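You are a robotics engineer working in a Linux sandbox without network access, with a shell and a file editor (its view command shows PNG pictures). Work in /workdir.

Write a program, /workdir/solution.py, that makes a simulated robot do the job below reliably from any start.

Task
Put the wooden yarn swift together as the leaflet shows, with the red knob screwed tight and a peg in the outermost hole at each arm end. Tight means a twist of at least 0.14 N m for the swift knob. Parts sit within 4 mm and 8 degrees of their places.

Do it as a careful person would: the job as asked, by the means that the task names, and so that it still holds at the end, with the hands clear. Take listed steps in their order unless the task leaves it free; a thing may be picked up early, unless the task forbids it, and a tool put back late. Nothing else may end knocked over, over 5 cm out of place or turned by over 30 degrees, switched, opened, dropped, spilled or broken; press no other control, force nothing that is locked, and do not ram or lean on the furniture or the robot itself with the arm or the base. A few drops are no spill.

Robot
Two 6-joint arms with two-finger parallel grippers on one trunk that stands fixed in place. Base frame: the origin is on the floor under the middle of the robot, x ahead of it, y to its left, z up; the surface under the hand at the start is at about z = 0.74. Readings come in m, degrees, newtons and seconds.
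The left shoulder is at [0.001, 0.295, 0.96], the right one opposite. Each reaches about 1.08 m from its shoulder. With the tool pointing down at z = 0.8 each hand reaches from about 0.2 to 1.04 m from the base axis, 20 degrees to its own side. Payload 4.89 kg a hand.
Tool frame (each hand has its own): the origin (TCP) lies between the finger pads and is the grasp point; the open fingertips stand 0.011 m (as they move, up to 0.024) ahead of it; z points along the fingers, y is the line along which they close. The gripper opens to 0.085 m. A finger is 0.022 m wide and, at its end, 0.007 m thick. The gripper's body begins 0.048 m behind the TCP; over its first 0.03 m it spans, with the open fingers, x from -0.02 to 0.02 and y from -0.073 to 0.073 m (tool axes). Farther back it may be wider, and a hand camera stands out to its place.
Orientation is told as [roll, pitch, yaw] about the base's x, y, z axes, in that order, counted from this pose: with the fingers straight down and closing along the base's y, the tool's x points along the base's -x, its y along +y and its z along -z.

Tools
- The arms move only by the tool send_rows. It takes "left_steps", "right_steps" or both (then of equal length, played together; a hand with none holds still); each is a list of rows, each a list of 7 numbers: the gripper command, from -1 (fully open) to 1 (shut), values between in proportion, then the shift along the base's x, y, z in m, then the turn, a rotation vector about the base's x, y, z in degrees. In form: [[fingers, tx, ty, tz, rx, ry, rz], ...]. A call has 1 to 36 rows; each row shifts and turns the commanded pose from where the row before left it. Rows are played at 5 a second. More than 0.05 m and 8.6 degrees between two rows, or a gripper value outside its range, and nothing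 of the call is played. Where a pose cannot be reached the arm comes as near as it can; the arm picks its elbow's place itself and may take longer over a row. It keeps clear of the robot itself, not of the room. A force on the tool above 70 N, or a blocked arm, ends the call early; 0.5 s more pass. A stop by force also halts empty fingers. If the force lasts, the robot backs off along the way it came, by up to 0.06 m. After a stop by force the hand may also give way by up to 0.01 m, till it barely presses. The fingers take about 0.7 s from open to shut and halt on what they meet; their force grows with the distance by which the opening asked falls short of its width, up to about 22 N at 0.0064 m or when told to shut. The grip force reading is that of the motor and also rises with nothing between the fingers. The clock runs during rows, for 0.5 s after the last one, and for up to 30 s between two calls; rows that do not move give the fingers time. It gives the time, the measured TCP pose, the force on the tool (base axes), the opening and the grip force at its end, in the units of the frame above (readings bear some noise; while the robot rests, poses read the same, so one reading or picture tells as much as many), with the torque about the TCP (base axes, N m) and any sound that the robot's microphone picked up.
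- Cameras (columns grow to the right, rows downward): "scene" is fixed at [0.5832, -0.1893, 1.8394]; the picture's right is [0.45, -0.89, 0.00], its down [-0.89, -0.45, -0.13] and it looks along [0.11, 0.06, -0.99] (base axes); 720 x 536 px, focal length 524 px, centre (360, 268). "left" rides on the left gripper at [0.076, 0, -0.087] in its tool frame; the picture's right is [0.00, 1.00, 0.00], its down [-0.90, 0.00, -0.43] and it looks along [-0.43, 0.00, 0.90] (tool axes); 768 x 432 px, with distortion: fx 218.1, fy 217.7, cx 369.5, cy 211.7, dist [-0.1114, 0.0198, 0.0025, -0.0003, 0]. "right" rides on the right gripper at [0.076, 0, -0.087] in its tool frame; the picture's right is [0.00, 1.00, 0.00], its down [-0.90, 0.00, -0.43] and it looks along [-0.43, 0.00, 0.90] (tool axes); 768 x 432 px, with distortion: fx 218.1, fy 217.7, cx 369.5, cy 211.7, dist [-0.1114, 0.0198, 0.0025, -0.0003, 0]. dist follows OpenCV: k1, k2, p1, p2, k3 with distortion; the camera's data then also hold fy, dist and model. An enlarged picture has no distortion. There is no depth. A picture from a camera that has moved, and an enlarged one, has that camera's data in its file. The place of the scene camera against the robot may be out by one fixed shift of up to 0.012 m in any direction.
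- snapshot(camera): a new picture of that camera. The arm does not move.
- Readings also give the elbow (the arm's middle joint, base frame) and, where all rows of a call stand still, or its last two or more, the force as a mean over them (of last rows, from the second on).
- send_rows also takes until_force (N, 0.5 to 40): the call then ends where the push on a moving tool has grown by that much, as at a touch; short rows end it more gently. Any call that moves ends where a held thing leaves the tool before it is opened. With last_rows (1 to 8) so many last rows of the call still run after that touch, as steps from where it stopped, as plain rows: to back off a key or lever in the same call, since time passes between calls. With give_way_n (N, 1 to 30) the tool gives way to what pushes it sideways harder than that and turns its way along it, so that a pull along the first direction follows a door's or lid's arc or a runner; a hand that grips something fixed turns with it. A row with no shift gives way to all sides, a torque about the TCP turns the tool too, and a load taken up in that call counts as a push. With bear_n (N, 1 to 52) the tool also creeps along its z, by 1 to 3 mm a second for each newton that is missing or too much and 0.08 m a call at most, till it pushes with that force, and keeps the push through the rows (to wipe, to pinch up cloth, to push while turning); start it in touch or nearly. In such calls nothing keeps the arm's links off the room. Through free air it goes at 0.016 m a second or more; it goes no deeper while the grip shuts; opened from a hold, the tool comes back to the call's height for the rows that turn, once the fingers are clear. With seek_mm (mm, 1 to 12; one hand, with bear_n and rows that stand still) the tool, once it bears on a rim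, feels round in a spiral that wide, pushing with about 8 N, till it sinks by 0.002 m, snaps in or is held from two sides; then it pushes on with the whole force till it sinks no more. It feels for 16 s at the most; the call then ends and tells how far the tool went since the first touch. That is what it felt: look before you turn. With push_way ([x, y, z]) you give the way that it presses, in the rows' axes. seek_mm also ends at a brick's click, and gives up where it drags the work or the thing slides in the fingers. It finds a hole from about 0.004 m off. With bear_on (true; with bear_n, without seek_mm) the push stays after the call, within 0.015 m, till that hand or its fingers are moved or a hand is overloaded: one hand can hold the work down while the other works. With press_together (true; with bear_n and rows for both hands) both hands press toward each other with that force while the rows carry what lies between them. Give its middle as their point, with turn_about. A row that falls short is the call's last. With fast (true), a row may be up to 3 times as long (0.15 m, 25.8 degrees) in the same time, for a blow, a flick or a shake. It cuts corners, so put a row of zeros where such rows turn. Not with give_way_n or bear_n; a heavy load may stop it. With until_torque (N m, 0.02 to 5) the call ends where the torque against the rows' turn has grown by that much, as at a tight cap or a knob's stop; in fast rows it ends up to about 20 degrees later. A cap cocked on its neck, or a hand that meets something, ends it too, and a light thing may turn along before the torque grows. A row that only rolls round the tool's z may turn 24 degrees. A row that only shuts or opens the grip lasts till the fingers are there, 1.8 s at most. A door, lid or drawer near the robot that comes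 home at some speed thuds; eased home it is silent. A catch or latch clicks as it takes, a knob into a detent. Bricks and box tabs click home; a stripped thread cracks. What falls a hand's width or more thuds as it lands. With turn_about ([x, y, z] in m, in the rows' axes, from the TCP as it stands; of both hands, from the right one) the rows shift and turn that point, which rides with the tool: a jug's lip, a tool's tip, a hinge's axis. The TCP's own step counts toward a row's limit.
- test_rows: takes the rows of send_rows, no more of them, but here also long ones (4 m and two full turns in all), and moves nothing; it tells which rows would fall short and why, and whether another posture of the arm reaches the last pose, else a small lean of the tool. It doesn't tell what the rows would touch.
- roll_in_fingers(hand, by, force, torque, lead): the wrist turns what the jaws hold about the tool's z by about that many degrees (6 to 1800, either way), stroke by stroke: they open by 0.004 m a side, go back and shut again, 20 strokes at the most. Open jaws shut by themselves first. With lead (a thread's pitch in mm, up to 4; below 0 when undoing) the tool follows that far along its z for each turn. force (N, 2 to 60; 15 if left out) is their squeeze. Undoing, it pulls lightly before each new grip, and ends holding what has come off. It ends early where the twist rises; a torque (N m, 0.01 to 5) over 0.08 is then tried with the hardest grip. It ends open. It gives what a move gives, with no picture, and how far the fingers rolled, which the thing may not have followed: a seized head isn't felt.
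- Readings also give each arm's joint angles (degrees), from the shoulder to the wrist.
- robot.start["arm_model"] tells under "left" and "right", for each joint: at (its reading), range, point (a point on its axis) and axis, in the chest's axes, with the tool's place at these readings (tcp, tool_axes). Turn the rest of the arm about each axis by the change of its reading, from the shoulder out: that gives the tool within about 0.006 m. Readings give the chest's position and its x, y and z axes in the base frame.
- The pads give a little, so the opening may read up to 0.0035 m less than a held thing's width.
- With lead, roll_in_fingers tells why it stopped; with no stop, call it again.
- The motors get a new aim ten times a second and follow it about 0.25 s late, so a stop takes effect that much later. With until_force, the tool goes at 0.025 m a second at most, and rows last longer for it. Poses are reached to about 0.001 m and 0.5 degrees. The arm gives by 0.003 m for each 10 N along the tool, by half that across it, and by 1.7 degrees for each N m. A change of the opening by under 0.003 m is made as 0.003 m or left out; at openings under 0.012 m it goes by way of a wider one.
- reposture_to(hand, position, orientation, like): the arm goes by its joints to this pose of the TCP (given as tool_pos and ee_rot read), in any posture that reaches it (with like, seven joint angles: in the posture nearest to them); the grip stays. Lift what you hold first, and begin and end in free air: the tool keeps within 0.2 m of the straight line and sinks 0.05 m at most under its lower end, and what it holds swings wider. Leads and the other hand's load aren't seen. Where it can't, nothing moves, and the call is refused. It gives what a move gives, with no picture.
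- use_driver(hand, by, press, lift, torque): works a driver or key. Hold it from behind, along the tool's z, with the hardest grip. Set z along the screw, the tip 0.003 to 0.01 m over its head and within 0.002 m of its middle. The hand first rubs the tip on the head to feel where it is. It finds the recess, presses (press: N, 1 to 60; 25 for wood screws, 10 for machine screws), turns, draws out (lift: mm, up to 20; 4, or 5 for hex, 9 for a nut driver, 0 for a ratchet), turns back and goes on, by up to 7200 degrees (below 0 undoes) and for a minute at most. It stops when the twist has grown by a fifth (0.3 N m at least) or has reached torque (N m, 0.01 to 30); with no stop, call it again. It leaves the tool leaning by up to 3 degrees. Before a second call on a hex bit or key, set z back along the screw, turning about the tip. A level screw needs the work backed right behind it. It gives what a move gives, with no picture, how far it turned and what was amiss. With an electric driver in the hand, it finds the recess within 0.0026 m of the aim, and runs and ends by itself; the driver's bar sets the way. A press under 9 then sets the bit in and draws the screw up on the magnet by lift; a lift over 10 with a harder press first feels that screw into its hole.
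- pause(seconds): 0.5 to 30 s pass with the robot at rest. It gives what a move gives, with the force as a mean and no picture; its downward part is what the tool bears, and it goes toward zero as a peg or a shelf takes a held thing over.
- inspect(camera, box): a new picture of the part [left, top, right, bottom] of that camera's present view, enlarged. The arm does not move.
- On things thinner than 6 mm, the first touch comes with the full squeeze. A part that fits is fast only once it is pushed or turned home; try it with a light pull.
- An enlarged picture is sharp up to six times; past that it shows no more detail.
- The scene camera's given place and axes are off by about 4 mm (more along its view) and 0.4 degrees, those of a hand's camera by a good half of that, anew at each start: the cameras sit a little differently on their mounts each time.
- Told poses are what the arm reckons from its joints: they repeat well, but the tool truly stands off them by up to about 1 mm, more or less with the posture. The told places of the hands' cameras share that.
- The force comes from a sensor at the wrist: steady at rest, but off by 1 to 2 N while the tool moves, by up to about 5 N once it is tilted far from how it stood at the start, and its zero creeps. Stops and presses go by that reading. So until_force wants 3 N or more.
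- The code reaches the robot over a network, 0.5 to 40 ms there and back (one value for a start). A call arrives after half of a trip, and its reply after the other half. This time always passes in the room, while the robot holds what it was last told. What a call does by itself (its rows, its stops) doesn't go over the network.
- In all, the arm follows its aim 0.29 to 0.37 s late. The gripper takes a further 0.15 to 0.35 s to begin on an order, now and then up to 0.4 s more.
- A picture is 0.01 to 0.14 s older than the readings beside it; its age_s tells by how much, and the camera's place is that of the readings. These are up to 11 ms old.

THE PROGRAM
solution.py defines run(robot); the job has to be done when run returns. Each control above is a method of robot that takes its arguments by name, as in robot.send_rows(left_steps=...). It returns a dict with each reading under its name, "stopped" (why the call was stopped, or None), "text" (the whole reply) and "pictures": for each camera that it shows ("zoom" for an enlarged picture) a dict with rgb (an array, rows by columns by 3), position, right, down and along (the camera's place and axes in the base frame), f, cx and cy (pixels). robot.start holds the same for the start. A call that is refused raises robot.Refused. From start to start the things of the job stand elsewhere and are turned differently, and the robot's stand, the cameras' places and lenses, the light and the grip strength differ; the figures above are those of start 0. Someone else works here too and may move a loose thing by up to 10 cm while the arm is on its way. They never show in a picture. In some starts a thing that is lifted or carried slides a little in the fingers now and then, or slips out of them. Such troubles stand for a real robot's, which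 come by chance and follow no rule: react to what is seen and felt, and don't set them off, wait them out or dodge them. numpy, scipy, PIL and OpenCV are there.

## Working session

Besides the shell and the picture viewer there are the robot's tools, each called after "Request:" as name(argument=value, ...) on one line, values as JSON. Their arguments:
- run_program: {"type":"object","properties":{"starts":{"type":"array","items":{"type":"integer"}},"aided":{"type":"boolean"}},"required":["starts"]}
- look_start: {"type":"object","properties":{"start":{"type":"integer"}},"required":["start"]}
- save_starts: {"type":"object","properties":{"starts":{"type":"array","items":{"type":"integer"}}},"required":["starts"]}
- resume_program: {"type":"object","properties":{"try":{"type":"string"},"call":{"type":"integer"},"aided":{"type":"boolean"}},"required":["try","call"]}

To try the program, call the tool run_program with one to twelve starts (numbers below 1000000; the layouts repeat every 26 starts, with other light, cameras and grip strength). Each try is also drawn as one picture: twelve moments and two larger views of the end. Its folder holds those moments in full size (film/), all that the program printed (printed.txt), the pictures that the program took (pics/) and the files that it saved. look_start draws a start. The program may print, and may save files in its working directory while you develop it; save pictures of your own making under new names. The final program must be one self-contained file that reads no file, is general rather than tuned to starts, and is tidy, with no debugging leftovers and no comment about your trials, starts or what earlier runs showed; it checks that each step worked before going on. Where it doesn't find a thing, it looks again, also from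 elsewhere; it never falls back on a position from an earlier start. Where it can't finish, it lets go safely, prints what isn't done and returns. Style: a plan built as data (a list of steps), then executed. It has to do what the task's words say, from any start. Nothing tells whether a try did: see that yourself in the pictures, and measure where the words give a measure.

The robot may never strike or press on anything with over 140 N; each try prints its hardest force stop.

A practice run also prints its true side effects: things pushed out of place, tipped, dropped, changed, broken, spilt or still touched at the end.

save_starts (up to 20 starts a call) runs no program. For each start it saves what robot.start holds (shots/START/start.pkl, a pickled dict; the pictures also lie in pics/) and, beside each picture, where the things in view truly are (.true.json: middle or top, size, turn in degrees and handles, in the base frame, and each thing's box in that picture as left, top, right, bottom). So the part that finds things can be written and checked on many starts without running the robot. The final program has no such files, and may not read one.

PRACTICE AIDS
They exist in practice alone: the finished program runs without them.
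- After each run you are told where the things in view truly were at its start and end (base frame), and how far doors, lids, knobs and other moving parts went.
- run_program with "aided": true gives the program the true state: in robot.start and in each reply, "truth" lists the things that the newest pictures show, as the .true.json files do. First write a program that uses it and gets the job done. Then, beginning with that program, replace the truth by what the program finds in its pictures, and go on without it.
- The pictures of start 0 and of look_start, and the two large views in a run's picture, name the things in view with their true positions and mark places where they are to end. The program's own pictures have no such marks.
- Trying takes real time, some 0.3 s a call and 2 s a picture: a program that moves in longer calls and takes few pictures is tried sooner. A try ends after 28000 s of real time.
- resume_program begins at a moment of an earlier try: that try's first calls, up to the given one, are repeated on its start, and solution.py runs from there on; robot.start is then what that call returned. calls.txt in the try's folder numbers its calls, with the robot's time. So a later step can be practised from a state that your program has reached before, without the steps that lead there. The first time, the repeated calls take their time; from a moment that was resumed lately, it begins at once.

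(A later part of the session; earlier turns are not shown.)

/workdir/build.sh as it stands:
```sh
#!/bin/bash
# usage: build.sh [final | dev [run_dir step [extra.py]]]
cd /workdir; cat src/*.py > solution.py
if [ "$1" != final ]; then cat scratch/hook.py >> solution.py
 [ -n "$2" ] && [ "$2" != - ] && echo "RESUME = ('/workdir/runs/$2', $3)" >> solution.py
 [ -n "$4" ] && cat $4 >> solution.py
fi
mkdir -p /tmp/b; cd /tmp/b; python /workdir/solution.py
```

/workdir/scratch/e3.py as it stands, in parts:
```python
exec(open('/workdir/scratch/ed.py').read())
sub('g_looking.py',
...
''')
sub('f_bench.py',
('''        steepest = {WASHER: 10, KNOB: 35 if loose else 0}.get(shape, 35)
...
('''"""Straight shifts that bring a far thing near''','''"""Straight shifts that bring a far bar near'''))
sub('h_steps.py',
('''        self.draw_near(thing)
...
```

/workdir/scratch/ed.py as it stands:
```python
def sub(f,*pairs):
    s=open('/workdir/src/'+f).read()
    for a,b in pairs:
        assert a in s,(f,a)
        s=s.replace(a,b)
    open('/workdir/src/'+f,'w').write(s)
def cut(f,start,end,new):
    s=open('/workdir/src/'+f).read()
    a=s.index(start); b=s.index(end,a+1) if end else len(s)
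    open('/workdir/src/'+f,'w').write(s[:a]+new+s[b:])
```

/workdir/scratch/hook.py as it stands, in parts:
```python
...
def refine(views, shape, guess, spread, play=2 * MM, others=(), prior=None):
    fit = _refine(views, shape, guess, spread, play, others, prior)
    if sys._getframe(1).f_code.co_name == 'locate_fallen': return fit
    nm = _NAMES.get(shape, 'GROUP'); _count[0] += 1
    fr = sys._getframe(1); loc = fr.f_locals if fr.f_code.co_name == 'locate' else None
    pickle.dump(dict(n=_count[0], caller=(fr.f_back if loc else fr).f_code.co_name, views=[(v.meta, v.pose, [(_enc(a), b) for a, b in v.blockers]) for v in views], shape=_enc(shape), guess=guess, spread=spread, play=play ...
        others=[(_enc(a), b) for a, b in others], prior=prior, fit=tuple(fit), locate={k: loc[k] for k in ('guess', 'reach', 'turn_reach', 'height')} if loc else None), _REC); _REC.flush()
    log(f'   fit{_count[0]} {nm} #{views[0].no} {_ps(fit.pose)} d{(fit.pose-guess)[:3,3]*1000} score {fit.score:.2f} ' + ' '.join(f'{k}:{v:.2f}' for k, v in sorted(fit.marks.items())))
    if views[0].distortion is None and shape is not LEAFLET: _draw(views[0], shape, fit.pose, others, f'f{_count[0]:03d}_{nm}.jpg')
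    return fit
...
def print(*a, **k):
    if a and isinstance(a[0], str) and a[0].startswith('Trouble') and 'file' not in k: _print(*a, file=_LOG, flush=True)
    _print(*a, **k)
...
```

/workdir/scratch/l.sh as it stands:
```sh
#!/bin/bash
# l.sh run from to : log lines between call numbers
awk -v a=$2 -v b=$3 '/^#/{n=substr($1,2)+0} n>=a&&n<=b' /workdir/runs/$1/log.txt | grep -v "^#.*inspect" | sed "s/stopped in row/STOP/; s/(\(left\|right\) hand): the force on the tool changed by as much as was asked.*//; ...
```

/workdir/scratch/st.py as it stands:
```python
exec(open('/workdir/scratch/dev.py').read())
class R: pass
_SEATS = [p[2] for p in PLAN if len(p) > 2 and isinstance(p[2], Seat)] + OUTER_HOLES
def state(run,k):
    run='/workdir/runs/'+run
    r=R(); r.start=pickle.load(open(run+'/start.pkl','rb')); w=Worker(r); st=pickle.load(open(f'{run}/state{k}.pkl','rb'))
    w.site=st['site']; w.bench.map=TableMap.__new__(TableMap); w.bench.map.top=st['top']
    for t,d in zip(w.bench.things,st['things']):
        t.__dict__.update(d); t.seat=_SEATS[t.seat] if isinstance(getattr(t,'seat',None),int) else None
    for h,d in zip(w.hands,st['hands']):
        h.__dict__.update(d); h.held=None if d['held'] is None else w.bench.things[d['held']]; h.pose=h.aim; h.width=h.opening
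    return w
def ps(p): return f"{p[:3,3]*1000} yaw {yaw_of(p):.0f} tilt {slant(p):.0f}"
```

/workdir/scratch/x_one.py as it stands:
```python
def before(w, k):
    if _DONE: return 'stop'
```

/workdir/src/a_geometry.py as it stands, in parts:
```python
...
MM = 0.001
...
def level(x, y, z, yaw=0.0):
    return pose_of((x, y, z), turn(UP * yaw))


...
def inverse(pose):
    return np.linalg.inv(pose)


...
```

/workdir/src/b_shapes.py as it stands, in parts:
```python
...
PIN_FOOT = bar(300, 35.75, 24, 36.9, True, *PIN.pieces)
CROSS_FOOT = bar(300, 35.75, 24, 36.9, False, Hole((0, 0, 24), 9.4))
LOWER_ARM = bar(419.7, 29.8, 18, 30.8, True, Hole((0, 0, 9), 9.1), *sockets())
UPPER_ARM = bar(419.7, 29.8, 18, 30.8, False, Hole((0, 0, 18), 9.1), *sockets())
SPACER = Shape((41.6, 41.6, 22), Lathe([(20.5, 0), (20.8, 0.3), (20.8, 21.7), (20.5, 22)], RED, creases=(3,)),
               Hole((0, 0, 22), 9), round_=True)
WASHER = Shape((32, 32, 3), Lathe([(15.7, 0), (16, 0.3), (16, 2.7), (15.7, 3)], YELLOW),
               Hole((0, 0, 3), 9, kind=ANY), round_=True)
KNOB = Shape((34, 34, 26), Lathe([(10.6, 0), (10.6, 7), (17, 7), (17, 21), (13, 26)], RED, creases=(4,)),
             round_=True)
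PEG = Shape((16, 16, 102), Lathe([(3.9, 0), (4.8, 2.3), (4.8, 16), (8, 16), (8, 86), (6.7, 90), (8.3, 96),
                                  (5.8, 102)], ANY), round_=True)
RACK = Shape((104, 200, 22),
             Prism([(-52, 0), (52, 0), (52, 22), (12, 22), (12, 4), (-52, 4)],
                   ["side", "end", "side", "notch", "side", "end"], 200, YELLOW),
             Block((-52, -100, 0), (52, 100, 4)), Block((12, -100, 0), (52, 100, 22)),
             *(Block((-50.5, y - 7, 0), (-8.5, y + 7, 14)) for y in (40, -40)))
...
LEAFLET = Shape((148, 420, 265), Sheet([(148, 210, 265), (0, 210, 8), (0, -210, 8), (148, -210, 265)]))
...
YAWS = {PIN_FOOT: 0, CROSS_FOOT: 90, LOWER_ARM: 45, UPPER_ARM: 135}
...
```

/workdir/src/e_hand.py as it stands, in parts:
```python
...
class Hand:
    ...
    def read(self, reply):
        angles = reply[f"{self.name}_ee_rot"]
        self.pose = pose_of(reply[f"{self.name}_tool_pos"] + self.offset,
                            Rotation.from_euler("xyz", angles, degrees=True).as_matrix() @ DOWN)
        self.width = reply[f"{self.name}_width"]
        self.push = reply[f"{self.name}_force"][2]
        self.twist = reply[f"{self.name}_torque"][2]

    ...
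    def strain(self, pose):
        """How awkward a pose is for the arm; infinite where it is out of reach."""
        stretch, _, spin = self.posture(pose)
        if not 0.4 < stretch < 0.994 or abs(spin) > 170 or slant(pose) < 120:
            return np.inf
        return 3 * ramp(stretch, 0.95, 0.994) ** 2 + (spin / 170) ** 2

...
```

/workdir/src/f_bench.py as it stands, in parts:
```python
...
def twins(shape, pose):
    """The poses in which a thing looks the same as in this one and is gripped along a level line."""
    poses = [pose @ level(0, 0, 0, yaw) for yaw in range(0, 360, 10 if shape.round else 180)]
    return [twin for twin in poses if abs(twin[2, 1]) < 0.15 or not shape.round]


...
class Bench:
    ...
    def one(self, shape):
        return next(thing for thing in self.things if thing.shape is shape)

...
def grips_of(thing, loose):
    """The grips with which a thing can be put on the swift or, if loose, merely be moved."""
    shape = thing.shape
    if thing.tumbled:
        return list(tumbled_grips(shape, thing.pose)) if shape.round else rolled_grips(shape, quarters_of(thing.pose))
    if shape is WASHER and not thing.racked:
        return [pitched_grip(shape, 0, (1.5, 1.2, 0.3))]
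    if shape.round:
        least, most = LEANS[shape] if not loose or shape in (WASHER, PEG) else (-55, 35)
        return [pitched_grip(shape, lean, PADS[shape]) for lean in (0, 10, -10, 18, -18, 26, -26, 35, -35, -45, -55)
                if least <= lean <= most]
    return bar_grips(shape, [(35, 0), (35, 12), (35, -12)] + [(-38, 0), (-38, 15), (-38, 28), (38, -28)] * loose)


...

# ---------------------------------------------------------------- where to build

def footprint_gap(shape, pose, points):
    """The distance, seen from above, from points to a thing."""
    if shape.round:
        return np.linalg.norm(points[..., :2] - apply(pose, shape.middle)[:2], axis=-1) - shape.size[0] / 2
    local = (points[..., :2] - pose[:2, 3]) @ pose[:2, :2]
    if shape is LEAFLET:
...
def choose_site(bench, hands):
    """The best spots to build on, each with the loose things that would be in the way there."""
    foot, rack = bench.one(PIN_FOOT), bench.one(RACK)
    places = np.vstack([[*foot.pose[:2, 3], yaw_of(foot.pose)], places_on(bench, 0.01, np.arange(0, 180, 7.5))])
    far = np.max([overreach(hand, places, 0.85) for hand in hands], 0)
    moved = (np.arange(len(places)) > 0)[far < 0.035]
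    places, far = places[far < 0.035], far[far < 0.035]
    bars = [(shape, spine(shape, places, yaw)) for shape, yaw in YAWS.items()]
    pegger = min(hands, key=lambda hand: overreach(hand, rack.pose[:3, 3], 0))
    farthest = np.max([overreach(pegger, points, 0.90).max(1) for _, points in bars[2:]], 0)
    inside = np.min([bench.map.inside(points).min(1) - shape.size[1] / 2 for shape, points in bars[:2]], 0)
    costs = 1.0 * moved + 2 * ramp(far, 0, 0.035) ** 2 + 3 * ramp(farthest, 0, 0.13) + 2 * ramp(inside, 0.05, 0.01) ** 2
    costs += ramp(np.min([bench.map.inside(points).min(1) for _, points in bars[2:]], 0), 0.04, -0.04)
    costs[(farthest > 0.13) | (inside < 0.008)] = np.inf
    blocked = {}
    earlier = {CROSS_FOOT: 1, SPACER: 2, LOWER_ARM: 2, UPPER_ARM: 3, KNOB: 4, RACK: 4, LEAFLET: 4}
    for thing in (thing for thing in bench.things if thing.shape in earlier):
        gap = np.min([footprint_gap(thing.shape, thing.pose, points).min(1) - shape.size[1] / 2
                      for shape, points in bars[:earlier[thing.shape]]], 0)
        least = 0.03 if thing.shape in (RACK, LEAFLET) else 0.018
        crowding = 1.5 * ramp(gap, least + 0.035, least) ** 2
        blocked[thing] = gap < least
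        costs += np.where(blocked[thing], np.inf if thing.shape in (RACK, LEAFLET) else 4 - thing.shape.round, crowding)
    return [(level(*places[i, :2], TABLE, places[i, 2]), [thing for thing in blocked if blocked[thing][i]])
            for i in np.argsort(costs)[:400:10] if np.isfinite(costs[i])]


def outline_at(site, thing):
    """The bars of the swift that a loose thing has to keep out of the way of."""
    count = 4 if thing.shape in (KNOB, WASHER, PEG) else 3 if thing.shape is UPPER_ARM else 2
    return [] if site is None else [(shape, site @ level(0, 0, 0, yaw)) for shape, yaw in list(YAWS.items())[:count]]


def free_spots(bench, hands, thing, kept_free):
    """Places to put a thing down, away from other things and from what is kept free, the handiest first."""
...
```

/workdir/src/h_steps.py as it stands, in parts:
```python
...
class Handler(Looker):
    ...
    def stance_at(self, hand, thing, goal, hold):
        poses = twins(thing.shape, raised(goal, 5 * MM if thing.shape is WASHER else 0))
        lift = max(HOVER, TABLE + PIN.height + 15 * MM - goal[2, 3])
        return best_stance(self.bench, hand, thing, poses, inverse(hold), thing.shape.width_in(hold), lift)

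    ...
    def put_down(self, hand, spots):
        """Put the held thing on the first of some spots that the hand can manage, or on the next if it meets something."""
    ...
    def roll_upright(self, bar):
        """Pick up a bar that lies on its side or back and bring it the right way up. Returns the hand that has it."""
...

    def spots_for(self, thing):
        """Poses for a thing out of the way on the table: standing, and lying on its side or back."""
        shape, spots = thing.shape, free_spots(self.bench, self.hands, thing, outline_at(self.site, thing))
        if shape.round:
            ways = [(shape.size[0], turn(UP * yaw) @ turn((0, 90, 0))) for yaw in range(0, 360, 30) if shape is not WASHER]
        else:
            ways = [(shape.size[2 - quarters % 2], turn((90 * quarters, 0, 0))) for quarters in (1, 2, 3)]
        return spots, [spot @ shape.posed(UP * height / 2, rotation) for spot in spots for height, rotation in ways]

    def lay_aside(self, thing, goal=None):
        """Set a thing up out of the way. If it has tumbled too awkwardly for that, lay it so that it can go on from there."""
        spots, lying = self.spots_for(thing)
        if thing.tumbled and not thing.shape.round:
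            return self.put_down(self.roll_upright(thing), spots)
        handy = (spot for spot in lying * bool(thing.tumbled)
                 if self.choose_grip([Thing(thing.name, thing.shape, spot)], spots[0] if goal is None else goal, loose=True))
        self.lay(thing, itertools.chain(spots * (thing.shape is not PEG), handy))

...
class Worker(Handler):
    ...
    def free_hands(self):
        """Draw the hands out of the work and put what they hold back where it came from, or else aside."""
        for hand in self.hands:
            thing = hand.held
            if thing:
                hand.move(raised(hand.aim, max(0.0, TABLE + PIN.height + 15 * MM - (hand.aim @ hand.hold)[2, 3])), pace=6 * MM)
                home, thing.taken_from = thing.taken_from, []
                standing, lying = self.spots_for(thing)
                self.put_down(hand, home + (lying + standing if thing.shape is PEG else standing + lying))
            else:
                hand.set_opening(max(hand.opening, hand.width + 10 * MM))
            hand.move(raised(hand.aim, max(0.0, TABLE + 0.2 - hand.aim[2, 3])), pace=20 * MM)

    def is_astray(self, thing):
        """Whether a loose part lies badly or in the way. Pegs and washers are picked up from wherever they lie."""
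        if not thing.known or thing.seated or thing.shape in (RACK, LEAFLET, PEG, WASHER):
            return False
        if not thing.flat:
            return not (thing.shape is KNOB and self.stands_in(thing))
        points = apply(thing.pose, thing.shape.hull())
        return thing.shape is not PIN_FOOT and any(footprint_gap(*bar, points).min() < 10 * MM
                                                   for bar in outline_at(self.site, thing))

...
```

```bash
cd /workdir; ./scratch/l.sh 043_start26 136 146 210; echo; ./scratch/l.sh 043_start26 162 190 210; ls runs/043_start26/*.jpg | tail -5
```

```text
#136 t262.4 r 12r d[-219.7 -280.2 -46.6] -> [498.7 -680. 1050.1] [-0.2, 0.1, 0.4] w85.3 F[0.8, 0.7, -0.4] T[-0.11, 0.16, 0.02] e102.2
#137 t265.3 l 11r d[-30. -197. -182.8] -> [690.4 -56.1 914. ] [-0.2, -0.1, -16.5] w84.8 F[0.2, 0.3, -0.5] T[-0.06, 0.06, -0.01] e60.6
#139 t267.8 l 9r d[142.4 108.5 67.7] -> [832.7 52.4 981.8] [-0.2, -0.1, -16.5] w84.8 F[-0.1, -0.2, -1.0] T[0.02, -0.02, -0.02] e29.6
#141 t270.4 l 9r d[-60.3 168.5 -68. ] -> [772.6 221.2 914.4] [-0.2, -0.1, -16.4] w84.8 F[-0.4, -0.3, -0.4] T[0.05, -0.06, -0.01] e73.0
 fit18 CROSS_FOOT #138 [776.5 68.5 738.9] yaw 17.9 sl 0.3 d[-0.8 -2.8 2.5] score 0.66 end:0.90 hole:0.19 notch:0.64 side:0.90
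 fit19 CROSS_FOOT #138 [776.5 68.4 739. ] yaw 17.9 sl 0.3 d[0. -0.1 0. ] score 0.66 end:0.90 hole:0.19 notch:0.67 side:0.90
 fit20 CROSS_FOOT #138 [776.4 68.5 763. ] yaw 17.9 sl 0.4 d[-1.1 0. 3.7] score 0.92 end:0.91 notch:0.92 side:0.93
 fit21 CROSS_FOOT #138 [776.4 68.5 763. ] yaw 17.9 sl 0.4 d[-0. 0. 0.1] score 0.92 end:0.91 notch:0.92 side:0.93
 fit22 CROSS_FOOT #138 [779.1 59.5 750.2] yaw 17.9 sl 76.8 d[-1. 1.5 -2.2] score 0.55 end:0.66 hole:0.33 notch:0.59 side:0.63
 fit23 CROSS_FOOT #138 [779.1 59.5 750. ] yaw 17.9 sl 77.0 d[-0. 0. -0.2] score 0.57 end:0.64 hole:0.41 notch:0.61 side:0.64
 fit24 CROSS_FOOT #138 [771.7 81.9 744.8] yaw 17.9 sl 77.7 d[-1.3 0.8 -3.5] score 0.50 end:0.65 hole:0.05 notch:0.65 side:0.63
 fit25 CROSS_FOOT #138 [771.7 81.9 744.5] yaw 17.9 sl 77.6 d[0. 0. -0.3] score 0.49 end:0.65 hole:0.05 notch:0.65 side:0.61
 fit26 CROSS_FOOT #138 [779.1 59.1 752.7] yaw 18.4 sl 79.7 d[-1. 2.1 1.6] score 0.39 end:0.64 hole:0.01 notch:0.44 side:0.49
 fit27 CROSS_FOOT #138 [779.1 59.5 750.2] yaw 17.9 sl 77.0 d[0. 0.4 -2.6] score 0.55 end:0.67 hole:0.32 notch:0.60 side:0.63
 fit28 CROSS_FOOT #138 [776.5 68.4 739. ] yaw 17.8 sl 0.3 d[0.1 0.1 -0. ] score 0.66 end:0.90 hole:0.19 notch:0.64 side:0.90
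 fit29 CROSS_FOOT #138 [776.5 68.4 739. ] yaw 17.9 sl 0.3 d[0. 0. 0.] score 0.66 end:0.90 hole:0.19 notch:0.64 side:0.90
 fit30 CROSS_FOOT #138 [771.2 81.2 748.9] yaw 18.4 sl 79.5 d[-1.4 1.4 -2. ] score 0.42 end:0.68 hole:0.02 notch:0.52 side:0.49
 fit31 CROSS_FOOT #138 [771.7 82. 744.9] yaw 17.9 sl 77.9 d[0.4 0.7 -4. ] score 0.49 end:0.63 hole:0.05 notch:0.66 side:0.63
 SEEK32 CROSS_FOOT guess [777.5 67.5] -> [776.4 68.5 764.5] yaw 17.9 sl 0.4 tilt 180 score 0.92 4s
 GRIP 0.1s ('left', 'cross foot', 'cost', 0.0, (1.5), 'open', 50, '[812.5 80.1 766.4] yaw 17.9 sl 0.4')
#143 t281.0 l 23r d[40.2 -140. -102.5] -> [812.6 79.9 811.1] [0.4, -0.3, -162.1] w65.9 F[-0.4, -0.3, 0.2] T[0.04, -0.04, -0.02] e56.2
 fit33 GROUP #144 [769.3 65.8 752.3] yaw 17.4 sl 0.0 d[1.5 0.2 -0.3] score 0.39 notch:0.10 side:0.68
Trouble: the cross foot is not where it was
== RECOVER call 144 t 281.0
#145 t282.4 l 1r d[0. 0. 0.] -> [812.6 79.9 811.1] [0.4, -0.3, -162.1] w75.9 F[-0.4, -0.3, 0.3] T[0.03, -0.05, -0.01] e56.2
#146 t284.9 l 9r d[0. 0. 128.6] -> [811.9 80.3 940.4] [0.4, -0.3, -162.1] w75.9 F[-0.3, 0.4, -1.1] T[-0.05, -0.05, -0.02] e47.5

#162 t314.5 l 9r d[124. 117.1 67.7] -> [868.2 71.6 980.8] [0.1, 0.0, -14.6] w84.8 F[-0.2, -0.3, -0.5] T[0.04, -0.03, -0.01] e10.6
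#164 t317.0 l 9r d[-51.5 162.5 -68. ] -> [816.4 233.9 912.8] [0.1, 0.0, -14.6] w84.8 F[-0.2, -0.7, 0.1] T[0.11, -0.04, -0.01] e63.5
 fit49 CROSS_FOOT #161 [825. 83.5 739. ] yaw 17.9 sl 0.4 d[-1.3 -3.8 3.7] score 0.68 end:0.99 hole:0.15 notch:0.71 side:0.89
 fit50 CROSS_FOOT #161 [825. 83.4 739.1] yaw 17.9 sl 0.5 d[-0. -0. 0.] score 0.68 end:0.99 hole:0.15 notch:0.68 side:0.89
 fit51 CROSS_FOOT #161 [824.9 83.6 763.1] yaw 17.9 sl 0.5 d[-1.3 -0.2 2.5] score 0.92 end:0.99 notch:0.83 side:0.93
 fit52 CROSS_FOOT #161 [824.9 83.6 763.1] yaw 17.9 sl 0.7 d[-0. 0. 0.] score 0.92 end:0.99 notch:0.83 side:0.93
 fit53 CROSS_FOOT #161 [826.8 76.1 755. ] yaw 17.9 sl 81.8 d[-2.8 0.8 3.7] score 0.45 end:0.59 hole:0.11 notch:0.53 side:0.58
 fit54 CROSS_FOOT #161 [826.7 76.1 755.1] yaw 17.9 sl 81.8 d[-0.1 -0. 0.1] score 0.46 end:0.60 hole:0.12 notch:0.54 side:0.57
 fit55 CROSS_FOOT #161 [819.7 99. 758.5] yaw 17.9 sl 81.8 d[-5.3 0.4 -0.5] score 0.46 end:0.62 hole:0.10 notch:0.56 side:0.55
 fit56 CROSS_FOOT #161 [819.6 98.9 758.5] yaw 17.9 sl 81.8 d[-0.1 -0. -0. ] score 0.46 end:0.62 hole:0.10 notch:0.57 side:0.54
 fit57 CROSS_FOOT #161 [827.5 74.8 750.3] yaw 17.9 sl 78.8 d[-1.1 2.8 -0.9] score 0.46 end:0.67 hole:0.03 notch:0.47 side:0.66
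 fit58 CROSS_FOOT #161 [827.7 75. 749.8] yaw 17.8 sl 78.9 d[0.2 0.2 -0.5] score 0.47 end:0.70 hole:0.02 notch:0.47 side:0.68
 fit59 CROSS_FOOT #161 [825. 83.4 739. ] yaw 17.9 sl 0.5 d[0. 0.1 -0. ] score 0.68 end:0.99 hole:0.15 notch:0.71 side:0.89
 fit60 CROSS_FOOT #161 [825. 83.4 739. ] yaw 17.9 sl 0.5 d[0. -0. -0.] score 0.68 end:0.99 hole:0.15 notch:0.71 side:0.89
 fit61 CROSS_FOOT #161 [820.8 95.3 753.8] yaw 16.1 sl 81.0 d[-0.4 0.4 2.8] score 0.44 end:0.59 hole:0.08 notch:0.60 side:0.47
 fit62 CROSS_FOOT #161 [820.7 95.6 754.4] yaw 16.2 sl 80.2 d[-0.1 0.3 0.6] score 0.41 end:0.50 hole:0.08 notch:0.59 side:0.46
 SEEK63 CROSS_FOOT guess [827.5 82.5] -> [824.9 83.6 764.7] yaw 17.9 sl 0.7 tilt 179 score 0.92 4s
 GRIP 0.0s ('right', 'cross foot', 'cost', 0.0, (0.2), 'open', 50, '[788.7 72. 766.9] yaw -162.1 sl 0.7')
#166 t324.7 l 14r d[-317.1 285.1 136.1] -> [499.8 518.4 1048.4] [-0.3, -0.2, -0.3] w84.8 F[0.2, 0.1, -0.2] T[-0.01, 0.02, -0.01] e110.4
#167 t326.0 l 3r d[0.2 1.6 2.4] -> [500.1 520.4 1051.3] [0.4, 0.2, 0.2] w84.8 F[-0.2, -0.7, -0.4] T[0.1, -0.01, -0.02] e109.9
#168 t332.0 r 23r d[288.7 752. -238.1] -> [787.9 72.3 812.1] [-0.9, 0.5, 18.0] w66.4 F[0.5, 0.0, 0.0] T[-0.01, 0.09, 0.03] e35.7
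 fit64 GROUP #169 [826. 83.6 751.2] yaw 17.9 sl 0.0 d[2. 0.4 -1.5] score 0.98 notch:0.95 side:1.00
#170 t334.0 r 6r d[1.9 -0.2 -9.6] -> [789.3 71.9 802.4] [-0.9, 0.5, 18.0] w50.5 F[0.3, 0.2, 0.8] T[-0.02, 0.07, 0.0] e35.8
#171 t336.7 r 10r d[0. 0. -34.9] uf5 -> [789.4 71.7 767.6] [-0.9, 0.5, 18.0] w50.5 F[0.6, 0.8, 0.3] T[-0.13, 0.08, 0.01] e37.2
#172 t338.7 r 1r d[0. 0. 0.] -> [789.4 71.9 767.7] [-0.8, 0.4, 18.0] w35.9 F[0.4, 0.4, 0.6] T[-0.06, 0.0, -0.02] e37.4
#173 t340.2 r 4r d[0. 0. 15.] -> [789.9 71.6 783. ] [-0.8, 0.6, 18.0] w35.9 F[0.1, 0.2, -1.8] T[-0.07, 0.09, -0.02] e36.4
#174 t346.5 r 25r d[-70. -106. 178.2] -> [719.8 -33.8 960.8] [-44.9, 0.4, 134.7] w35.9 F[1.7, 0.9, -2.9] T[-0.09, 0.12, 0.09] e101.0
#175 t350.6 l 17r d[212.7 -453.5 -44. ] -> [712.9 66.5 1006.9] [-44.6, 0.3, -44.9] w84.8 F[-0.7, -1.1, 0.8] T[0.17, -0.13, -0.04] e42.7
#176 t353.4 l 11r d[-35. -35. -49.5] -> [677.8 31.3 957.8] [-44.6, 0.3, -44.9] w84.8 F[-1.1, -1.2, -0.1] T[0.13, -0.11, -0.03] e56.1
#177 t355.1 l 1r d[0. 0. 0.] -> [678.9 33.6 957.5] [-44.3, 0.4, -44.8] w24.0 F[2.9, 4.2, 0.2] T[-0.03, -0.05, 0.09] e56.1
#178 t358.2 r 1r d[0. 0. 0.] -> [718. -36.3 962.3] [-44.8, 0.2, 135.5] w85.3 F[1.5, 0.7, -1.1] T[-0.04, 0.16, 0.09] e101.3
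#179 t360.9 r 10r d[-34.7 -35.1 49.7] -> [684.7 -69.6 1010. ] [-45.0, 0.3, 135.0] w85.3 F[2.0, 0.6, -1.1] T[-0.03, 0.21, 0.14] e107.2
#180 t362.1 r 3r d[-1.4 -1.8 2. ] -> [683.4 -71.5 1012.1] [-45.0, 0.3, 135.5] w85.3 F[1.8, 0.7, -1.6] T[0.01, 0.14, 0.11] e107.3
#181 t368.1 r 26r d[-183.3 -608.6 38.7] -> [500.8 -680.4 1051.1] [-0.2, 0.0, 0.0] w85.3 F[0.4, 0.9, -0.4] T[-0.14, 0.1, 0.01] e101.8
#182 t373.4 l 22r d[44.6 0. 0. ] -> [723.1 31.7 957.5] [45.0, 0.1, -134.8] w24.0 F[1.3, 2.3, -0.7] T[-0.2, 0.09, -0.27] e100.4
#183 t378.0 r 19r d[215.1 611.1 -40.6] -> [715.8 -69.9 1011.4] [44.9, 0.1, 45.0] w85.3 F[0.3, 1.9, -1.5] T[-0.12, 0.18, 0.18] e41.4
#184 t380.8 r 11r d[-35. 35. -49.5] -> [680.8 -34.7 961.6] [44.9, 0.1, 45.0] w85.3 F[0.8, 1.3, -1.4] T[-0.08, 0.22, 0.2] e55.1
#185 t382.5 r 1r d[0. 0. 0.] -> [681.8 -36.2 961.2] [44.5, 0.2, 45.0] w35.9 F[3.6, -2.2, -1.1] T[-0.08, 0.25, 0.12] e55.1
#186 t385.2 l 1r d[0. 0. 0.] -> [722.4 33.3 958.5] [45.0, -0.2, -135.4] w85.3 F[1.6, 1.6, -1.6] T[-0.26, 0.09, -0.25] e100.5
#187 t387.7 l 9r d[-35. 35. 49.5] -> [687.8 66.6 1007.2] [45.4, 0.0, -134.9] w85.3 F[1.2, 1.4, -1.3] T[-0.2, 0.06, -0.22] e106.8
#188 t393.6 l 26r d[-187.3 453.5 44. ] -> [500.7 519.7 1051.5] [0.4, 0.0, 0.3] w85.3 F[0.2, -0.2, 0.3] T[0.05, 0.03, -0.02] e109.9
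Trouble: the cross foot cannot be put down
== RECOVER call 188 t 393.6
#189 t394.5 l 1r d[0. 0. 0.] -> [500.7 519.6 1051.4] [0.4, 0.0, 0.3] w85.3 F[0.0, 0.1, 0.3] T[-0.01, 0.01, -0.01] e110.0
#190 t395.7 l 3r d[0. 0. 0.] -> [500.7 519.6 1051.4] [0.4, 0.0, 0.3] w85.3 F[0.5, 0.0, 0.3] T[0.02, 0.08, -0.01] e110.0
runs/043_start26/s032_1_CROSS_FOOT.jpg
runs/043_start26/s032_2_CROSS_FOOT.jpg
runs/043_start26/s063_0_CROSS_FOOT.jpg
runs/043_start26/s063_1_CROSS_FOOT.jpg
runs/043_start26/s063_2_CROSS_FOOT.jpg
```

View /workdir/runs/043_start26/film.png

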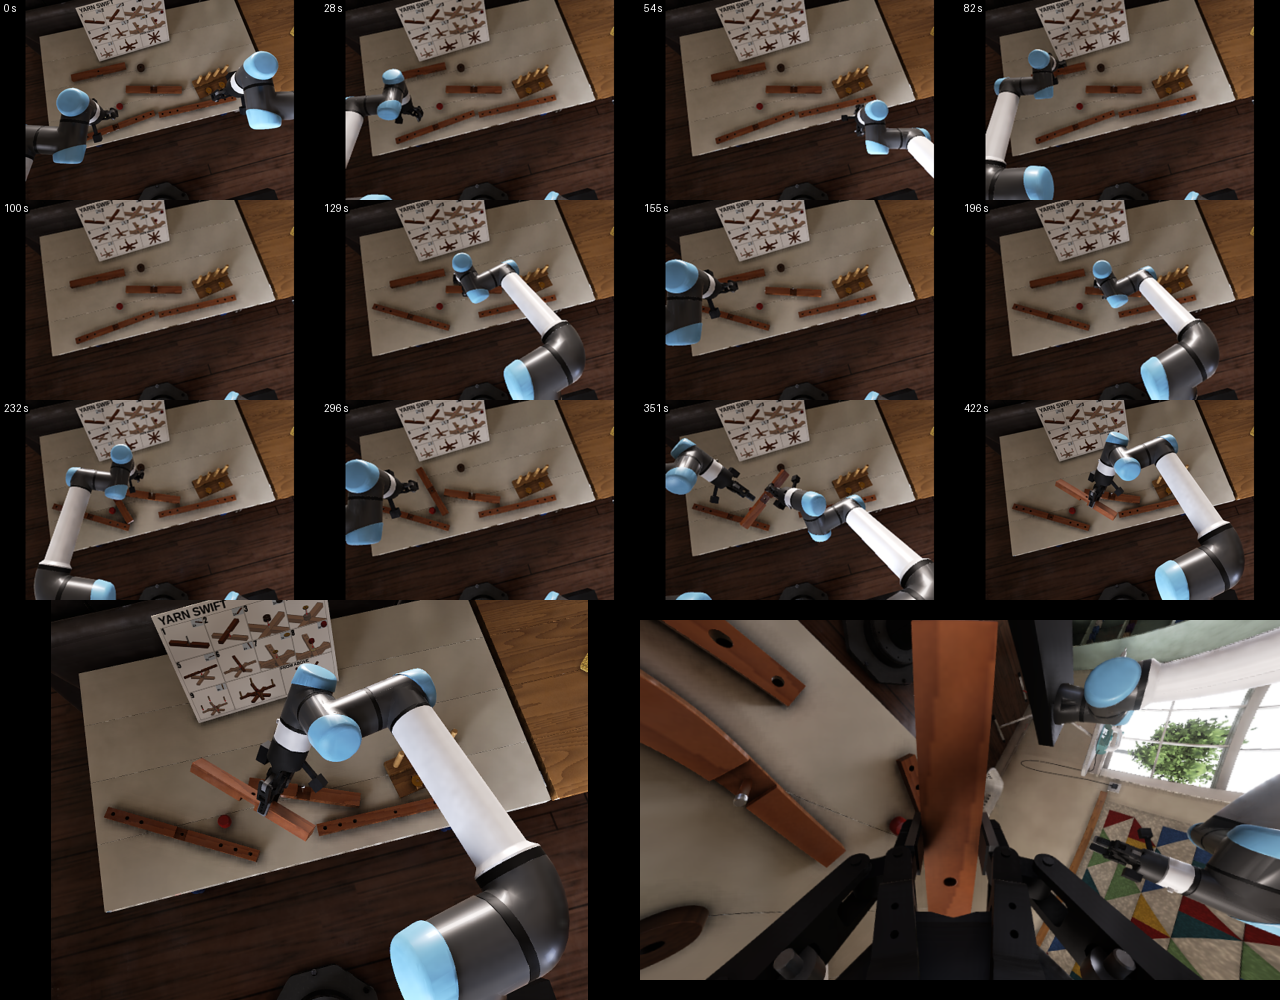

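```bash
cd /workdir; cat > scratch/t25.py <<'EOF'
exec(open('/workdir/scratch/st.py').read())
w=state('043_start26','rec188'); t=w.bench.one(CROSS_FOOT); print(w.bench.map.top, ps(w.site))
for x in w.bench.things: print(x.name,ps(x.pose),x.seated,x.doubted)
h=w.hands[1]
for s in w.spots_for(t)[0]: print(ps(s), w.stance_at(h,t,s,h.hold).cost, [round(h.strain(p@inverse(h.hold)),1) for p in twins(t.shape,s)])
EOF
python scratch/t25.py
```

```text
(np.float64(0.5625), np.float64(-0.7575000000000001), np.float64(0.4425)) [ 741.98 -119.5   740.  ] yaw 67 tilt 0
rack [ 734.87 -456.68  740.  ] yaw 9 tilt 0 False False
lower arm [711.85 217.48 740.  ] yaw 60 tilt 0 False False
upper arm [ 631.7  -339.06  740.  ] yaw 89 tilt 0 False False
cross foot [825.96  83.71 764.71] yaw 18 tilt 179 False False
pin foot [ 741.98 -119.5   740.  ] yaw 67 tilt 0 True False
knob [717.36 101.84 740.  ] yaw 0 tilt 0 False False
spacer [919.09 -97.31 740.  ] yaw 0 tilt 0 False False
leaflet [1026.74  -87.14  739.29] yaw 4 tilt 0 False False
washer [ 699.34 -421.93  754.  ] yaw 9 tilt 0 False False
washer [ 712.17 -500.89  754.  ] yaw 9 tilt 0 False False
peg [ 754.43 -377.52  746.  ] yaw 9 tilt 0 False False
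peg [ 762.45 -426.87  746.  ] yaw 9 tilt 0 False False
peg [ 770.47 -476.22  746.  ] yaw 9 tilt 0 False False
peg [ 778.49 -525.57  746.  ] yaw 9 tilt 0 False False
[877.5 157.5 740. ] yaw 100 tilt 0 inf [inf, inf]
[892.5 217.5 740. ] yaw 80 tilt 0 inf [inf, inf]
[892.5 232.5 740. ] yaw 70 tilt 0 inf [inf, inf]
[892.5 247.5 740. ] yaw 50 tilt 0 inf [inf, inf]
[892.5 247.5 740. ] yaw 40 tilt 0 inf [inf, inf]
[862.5 247.5 740. ] yaw 70 tilt 0 inf [inf, inf]
[847.5 232.5 740. ] yaw 70 tilt 0 inf [inf, inf]
[892.5 232.5 740. ] yaw 90 tilt 0 inf [inf, inf]
[877.5 247.5 740. ] yaw 50 tilt 0 inf [inf, inf]
[862.5 247.5 740. ] yaw 60 tilt 0 inf [inf, inf]
```

```bash
cd /workdir; python - <<'EOF'
exec(open('scratch/ed.py').read())
sub('f_bench.py',('''    earlier = {CROSS_FOOT: 1, SPACER: 2, LOWER_ARM: 2, UPPER_ARM: 3, KNOB: 4, RACK: 4, LEAFLET: 4}
    for thing in (thing for thing in bench.things if thing.shape in earlier):''','''    for thing in (thing for thing in bench.things if thing is not foot and not thing.racked):'''),
('bars[:earlier[thing.shape]]], 0)','bars[:BARS_BEFORE.get(thing.shape)]], 0)'),
('''    count = 4 if thing.shape in (KNOB, WASHER, PEG) else 3 if thing.shape is UPPER_ARM else 2
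    return [] if site is None else [(shape, site @ level(0, 0, 0, yaw)) for shape, yaw in list(YAWS.items())[:count]]''',
'''    bars = list(YAWS.items())[:BARS_BEFORE.get(thing.shape)]
    return [] if site is None else [(shape, site @ level(0, 0, 0, yaw)) for shape, yaw in bars]'''),
('''where to build

def footprint_gap''','''where to build

# How many of the bars are on the swift by the time that a part is picked up; for other things, all of them.
BARS_BEFORE = {PIN_FOOT: 0, CROSS_FOOT: 1, SPACER: 2, LOWER_ARM: 2, UPPER_ARM: 3}


def footprint_gap'''))
sub('h_steps.py',('''    def spots_for(self, thing):''','''    def spots_for(self, thing, hands):'''),
('''        shape, spots = thing.shape, free_spots(self.bench, self.hands, thing, outline_at(self.site, thing))
''','''        shape = thing.shape
        spots = free_spots(self.bench, hands, thing, outline_at(self.site, thing)) or free_spots(self.bench, hands, thing, [])
'''),
('''        spots, lying = self.spots_for(thing)
        if thing.tumbled and not thing.shape.round:
            return self.put_down(self.roll_upright(thing), spots)
''','''        if thing.tumbled and not thing.shape.round:
            hand = self.roll_upright(thing)
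            return self.put_down(hand, self.spots_for(thing, [hand])[0])
        spots, lying = self.spots_for(thing, self.hands)
'''),
('standing, lying = self.spots_for(thing)','standing, lying = self.spots_for(thing, [hand])'),
('''        return thing.shape is not PIN_FOOT and any(footprint_gap(*bar, points).min() < 10 * MM
                                                   for bar in outline_at(self.site, thing))''','''        return any(footprint_gap(*bar, points).min() < 10 * MM for bar in outline_at(self.site, thing))'''))
s=open('scratch/hook.py').read()
s=s.replace("== 'locate_fallen': return fit","== 'polished': return fit")
open('scratch/hook.py','w').write(s)
EOF
sed -i 's/w.spots_for(t)/w.spots_for(t,[h])/' scratch/t25.py; python scratch/t25.py | tail -8; ./build.sh dev 043_start26 "'rec188'" /workdir/scratch/x_one.py
```

```text
[ 862.5 -307.5  740. ] yaw 100 tilt 0 0.45584696656227375 [np.float64(0.4), np.float64(0.2)]
[ 907.5 -307.5  740. ] yaw 120 tilt 0 0.2558523485228625 [np.float64(0.5), np.float64(0.1)]
[ 862.5 -322.5  740. ] yaw 110 tilt 0 0.33870006087613114 [np.float64(0.5), np.float64(0.2)]
[ 892.5 -322.5  740. ] yaw 120 tilt 0 0.2471675969486021 [np.float64(0.5), np.float64(0.1)]
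[ 907.5 -322.5  740. ] yaw 110 tilt 0 0.3387216449527615 [np.float64(0.5), np.float64(0.2)]
[ 892.5 -277.5  740. ] yaw 110 tilt 0 0.3697000211304029 [np.float64(0.4), np.float64(0.2)]
[ 877.5 -337.5  740. ] yaw 100 tilt 0 0.4321178732377635 [np.float64(0.4), np.float64(0.2)]
[ 892.5 -337.5  740. ] yaw 110 tilt 0 0.3286197884878376 [np.float64(0.5), np.float64(0.2)]
```

Request:
resume_program(try="runs/043_start26", call=188)

```text
start 26: the program ran to its end; ended at 489 s after 50 calls; force stops 0; side effects: none; picture: runs/044_start26/film.png
truly, at the start (base frame, m): 
truly, at the end (base frame, m): 
== RECOVER call 188 t 0
== end 17 (call 233, t 478.0, real 80)
```

```bash
cd /workdir; ./build.sh dev 042_start29 "'rec473'" /workdir/scratch/x_one.py
```

```text
(no output)
```

Request:
resume_program(try="runs/042_start29", call=473)

```text
start 29: the program ran to its end; ended at 1198 s after 128 calls; force stops 0; side effects: none; picture: runs/045_start29/film.png
truly, at the start (base frame, m): 
truly, at the end (base frame, m): swift foot with axle middle [0.743, -0.143, 0.781], turned -45.0 degrees; swift cross foot middle [0.743, -0.143, 0.752], turned -135.0 degrees; swift hub middle [0.742, -0.144, 0.775], turned -148.0 degrees; swift arm middle [0.743, -0.143, 0.798], turned 180.0 degrees; swift arm middle [0.743, -0.143, 0.798], turned -90.0 degrees; yarn peg middle [0.808, -0.434, 0.797], turned -80.0 degrees; yarn peg middle [0.817, -0.484, 0.797], turned -80.0 degrees; yarn peg middle [0.825, -0.533, 0.797], turned -80.0 degrees; yarn peg middle [0.834, -0.582, 0.797], turned -80.0 degrees; brass washer middle [0.767, -0.558, 0.755], turned -80.0 degrees; swift knob middle [0.882, 0.202, 0.753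], turned -10.0 degrees
== RECOVER call 473 t 0
   SEEK8 UPPER_ARM guess [ 700.  -522.5] -> [ 693.1 -519.4  762. ] yaw 126.5 sl 38.7 tilt 141 score 0.48 4s
   SEEK9 UPPER_ARM guess [ 651.2 -427.6] -> [ 651.1 -472.7  775.9] yaw -53.5 sl 86.9 tilt 93 score 0.59 4s
   SEEK10 UPPER_ARM guess [ 651.1 -472.7] -> [ 666.7 -463.2  758.3] yaw -53.4 sl 88.3 tilt 92 score 0.73 4s
Trouble: the upper arm does not lie as it should
== RECOVER call 523 t 1033.3
   SEEK22 UPPER_ARM guess [810.  107.5] -> [813.2 106.9 758.7] yaw 130.7 sl 1.3 tilt 179 score 0.92 4s
== end 17 (call 596, t 1186.7, real 272)
```

```bash
cd /workdir; ./build.sh dev 042_start23 "'rec348'" /workdir/scratch/x_one.py
```

```text
(no output)
```

Request:
resume_program(try="runs/042_start23", call=348)

```text
start 23: the program ran to its end; ended at 786 s after 46 calls; force stops 0; side effects: none; picture: runs/046_start23/film.png
truly, at the start (base frame, m): 
truly, at the end (base frame, m): 
== RECOVER call 348 t 0
   SEEK14 WASHER guess [818.2 -80.1] -> [ 798.4 -155.6  764. ] yaw -0.2 sl 0.0 tilt 0 score 0.94 4s
== end 17 (call 389, t 774.9, real 83)
```

```bash
cd /workdir; ./build.sh dev 042_start32 "'rec196'" /workdir/scratch/x_one.py
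```

```text
(no output)
```

Request:
resume_program(try="runs/042_start32", call=196)

```text
start 32: the program ran to its end; ended at 690 s after 122 calls; force stops 0; side effects: none; picture: runs/047_start32/film.png
truly, at the start (base frame, m): 
truly, at the end (base frame, m): swift foot with axle middle [0.743, 0.01, 0.781], turned -90.0 degrees; swift cross foot middle [0.743, 0.011, 0.752], turned -180.0 degrees; swift hub middle [0.744, 0.011, 0.775], turned 117.0 degrees; swift arm middle [0.743, 0.01, 0.798], turned -44.0 degrees; swift arm middle [0.743, 0.011, 0.798], turned 46.0 degrees; yarn peg middle [0.845, -0.323, 0.797], turned -81.0 degrees; yarn peg middle [0.852, -0.372, 0.797], turned -81.0 degrees; yarn peg middle [0.859, -0.422, 0.797], turned -81.0 degrees; yarn peg middle [0.867, -0.471, 0.797], turned -81.0 degrees; brass washer middle [0.763, 0.001, 0.808], turned 36.0 degrees; swift knob middle [0.805, 0.15, 0.753], turned 110.0 degrees
== RECOVER call 196 t 0
   SEEK8 WASHER guess [ 792.4 -222.1] -> [ 792.7 -299.3  742.8] yaw 86.6 sl 10.1 tilt 10 score 0.95 3s
Trouble: the washer did not come between the fingers as it should
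== RECOVER call 220 t 469.4
   SEEK17 WASHER guess [ 793.1 -298.5] -> [ 786.5 -303.4  743.7] yaw 85.6 sl 13.4 tilt 13 score 0.91 3s
Trouble: the washer did not come between the fingers as it should
== RECOVER call 245 t 521.5
   SEEK26 WASHER guess [ 786.5 -303. ] -> [ 788.8 -304.1  744.1] yaw 87.6 sl 15.0 tilt 15 score 0.90 3s
Trouble: the washer has something beside it that the fingers met
== RECOVER call 267 t 569.6
   SEEK35 WASHER guess [ 789.5 -303.7] -> [ 790.4 -303.3  744. ] yaw 88.6 sl 14.4 tilt 14 score 0.94 4s
Trouble: the washer slipped out of the fingers
== RECOVER call 295 t 631.4
   SEEK49 WASHER guess [785. -25.] -> [762.6   0.2 808. ] yaw 39.7 sl 3.5 tilt 3 score 0.92 3s
Trouble: there is no way to move the washer
FAILED in step 10 call 313: <run_path>.Stuck: one step kept going wrong
```

```bash
cd /workdir; ./build.sh dev 042_start31 "'rec186'" /workdir/scratch/x_one.py
```

```text
(no output)
```

Request:
resume_program(try="runs/042_start31", call=186)

```text
start 31: the program ran to its end; ended at 598 s after 120 calls; force stops 0; side effects: none; picture: runs/048_start31/film.png
truly, at the start (base frame, m): 
truly, at the end (base frame, m): 
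== RECOVER call 186 t 0
   SEEK14 SPACER guess [778.5 -69.2] -> [ 836.1 -148.8  760.8] yaw -234.8 sl 89.8 tilt 90 score 0.93 5s
   SEEK32 SPACER guess [ 905. -255.] -> [ 900.7 -244.3  760.8] yaw -89.8 sl 89.9 tilt 90 score 0.97 5s
Trouble: the spacer is not in its place
== RECOVER call 281 t 547.6
   SEEK78 SPACER guess [735.9 -83.7] -> [735.2 -84.  764. ] yaw -0.1 sl 0.0 tilt 0 score 0.88 5s
== end 17 (call 301, t 582.7, real 229)
```

```bash
cd /workdir; ./build.sh dev 042_start25 "'rec425'" /workdir/scratch/x_one.py
```

```text
(no output)
```

Request:
resume_program(try="runs/042_start25", call=425)

```text
start 25: the program ran to its end; ended at 1257 s after 72 calls; force stops 0; side effects: none; picture: runs/049_start25/film.png
truly, at the start (base frame, m): 
truly, at the end (base frame, m): swift foot with axle middle [0.715, -0.178, 0.781], turned 93.0 degrees; swift cross foot middle [0.714, -0.178, 0.752], turned -178.0 degrees; swift hub middle [0.714, -0.179, 0.775], turned 149.0 degrees; swift arm middle [0.715, -0.179, 0.798], turned -42.0 degrees; swift arm middle [0.714, -0.179, 0.798], turned 48.0 degrees; yarn peg middle [0.573, -0.051, 0.842], turned 152.0 degrees; yarn peg middle [0.796, -0.514, 0.797], turned -113.0 degrees; yarn peg middle [0.842, -0.038, 0.841], turned 152.0 degrees; yarn peg middle [0.856, -0.307, 0.842], turned 103.0 degrees; brass washer middle [0.714, -0.178, 0.808], turned -96.0 degrees; swift knob middle [0.715, -0.178, 0.824], turned -55.0 degrees; peg block middle [0.756, -0.524, 0.751], turned -113.0 degrees
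== RECOVER call 425 t 0
Trouble: the right hand did not get where it was sent (None)
== RECOVER call 430 t 1086.7
Trouble: the peg does not lie as it should
== RECOVER call 450 t 1121.4
   SEEK14 PEG guess [615. 135.] -> [654.  169.9 748. ] yaw -134.7 sl 90.0 tilt 90 score 0.99 5s
== end 17 (call 492, t 1247.1, real 529)
```

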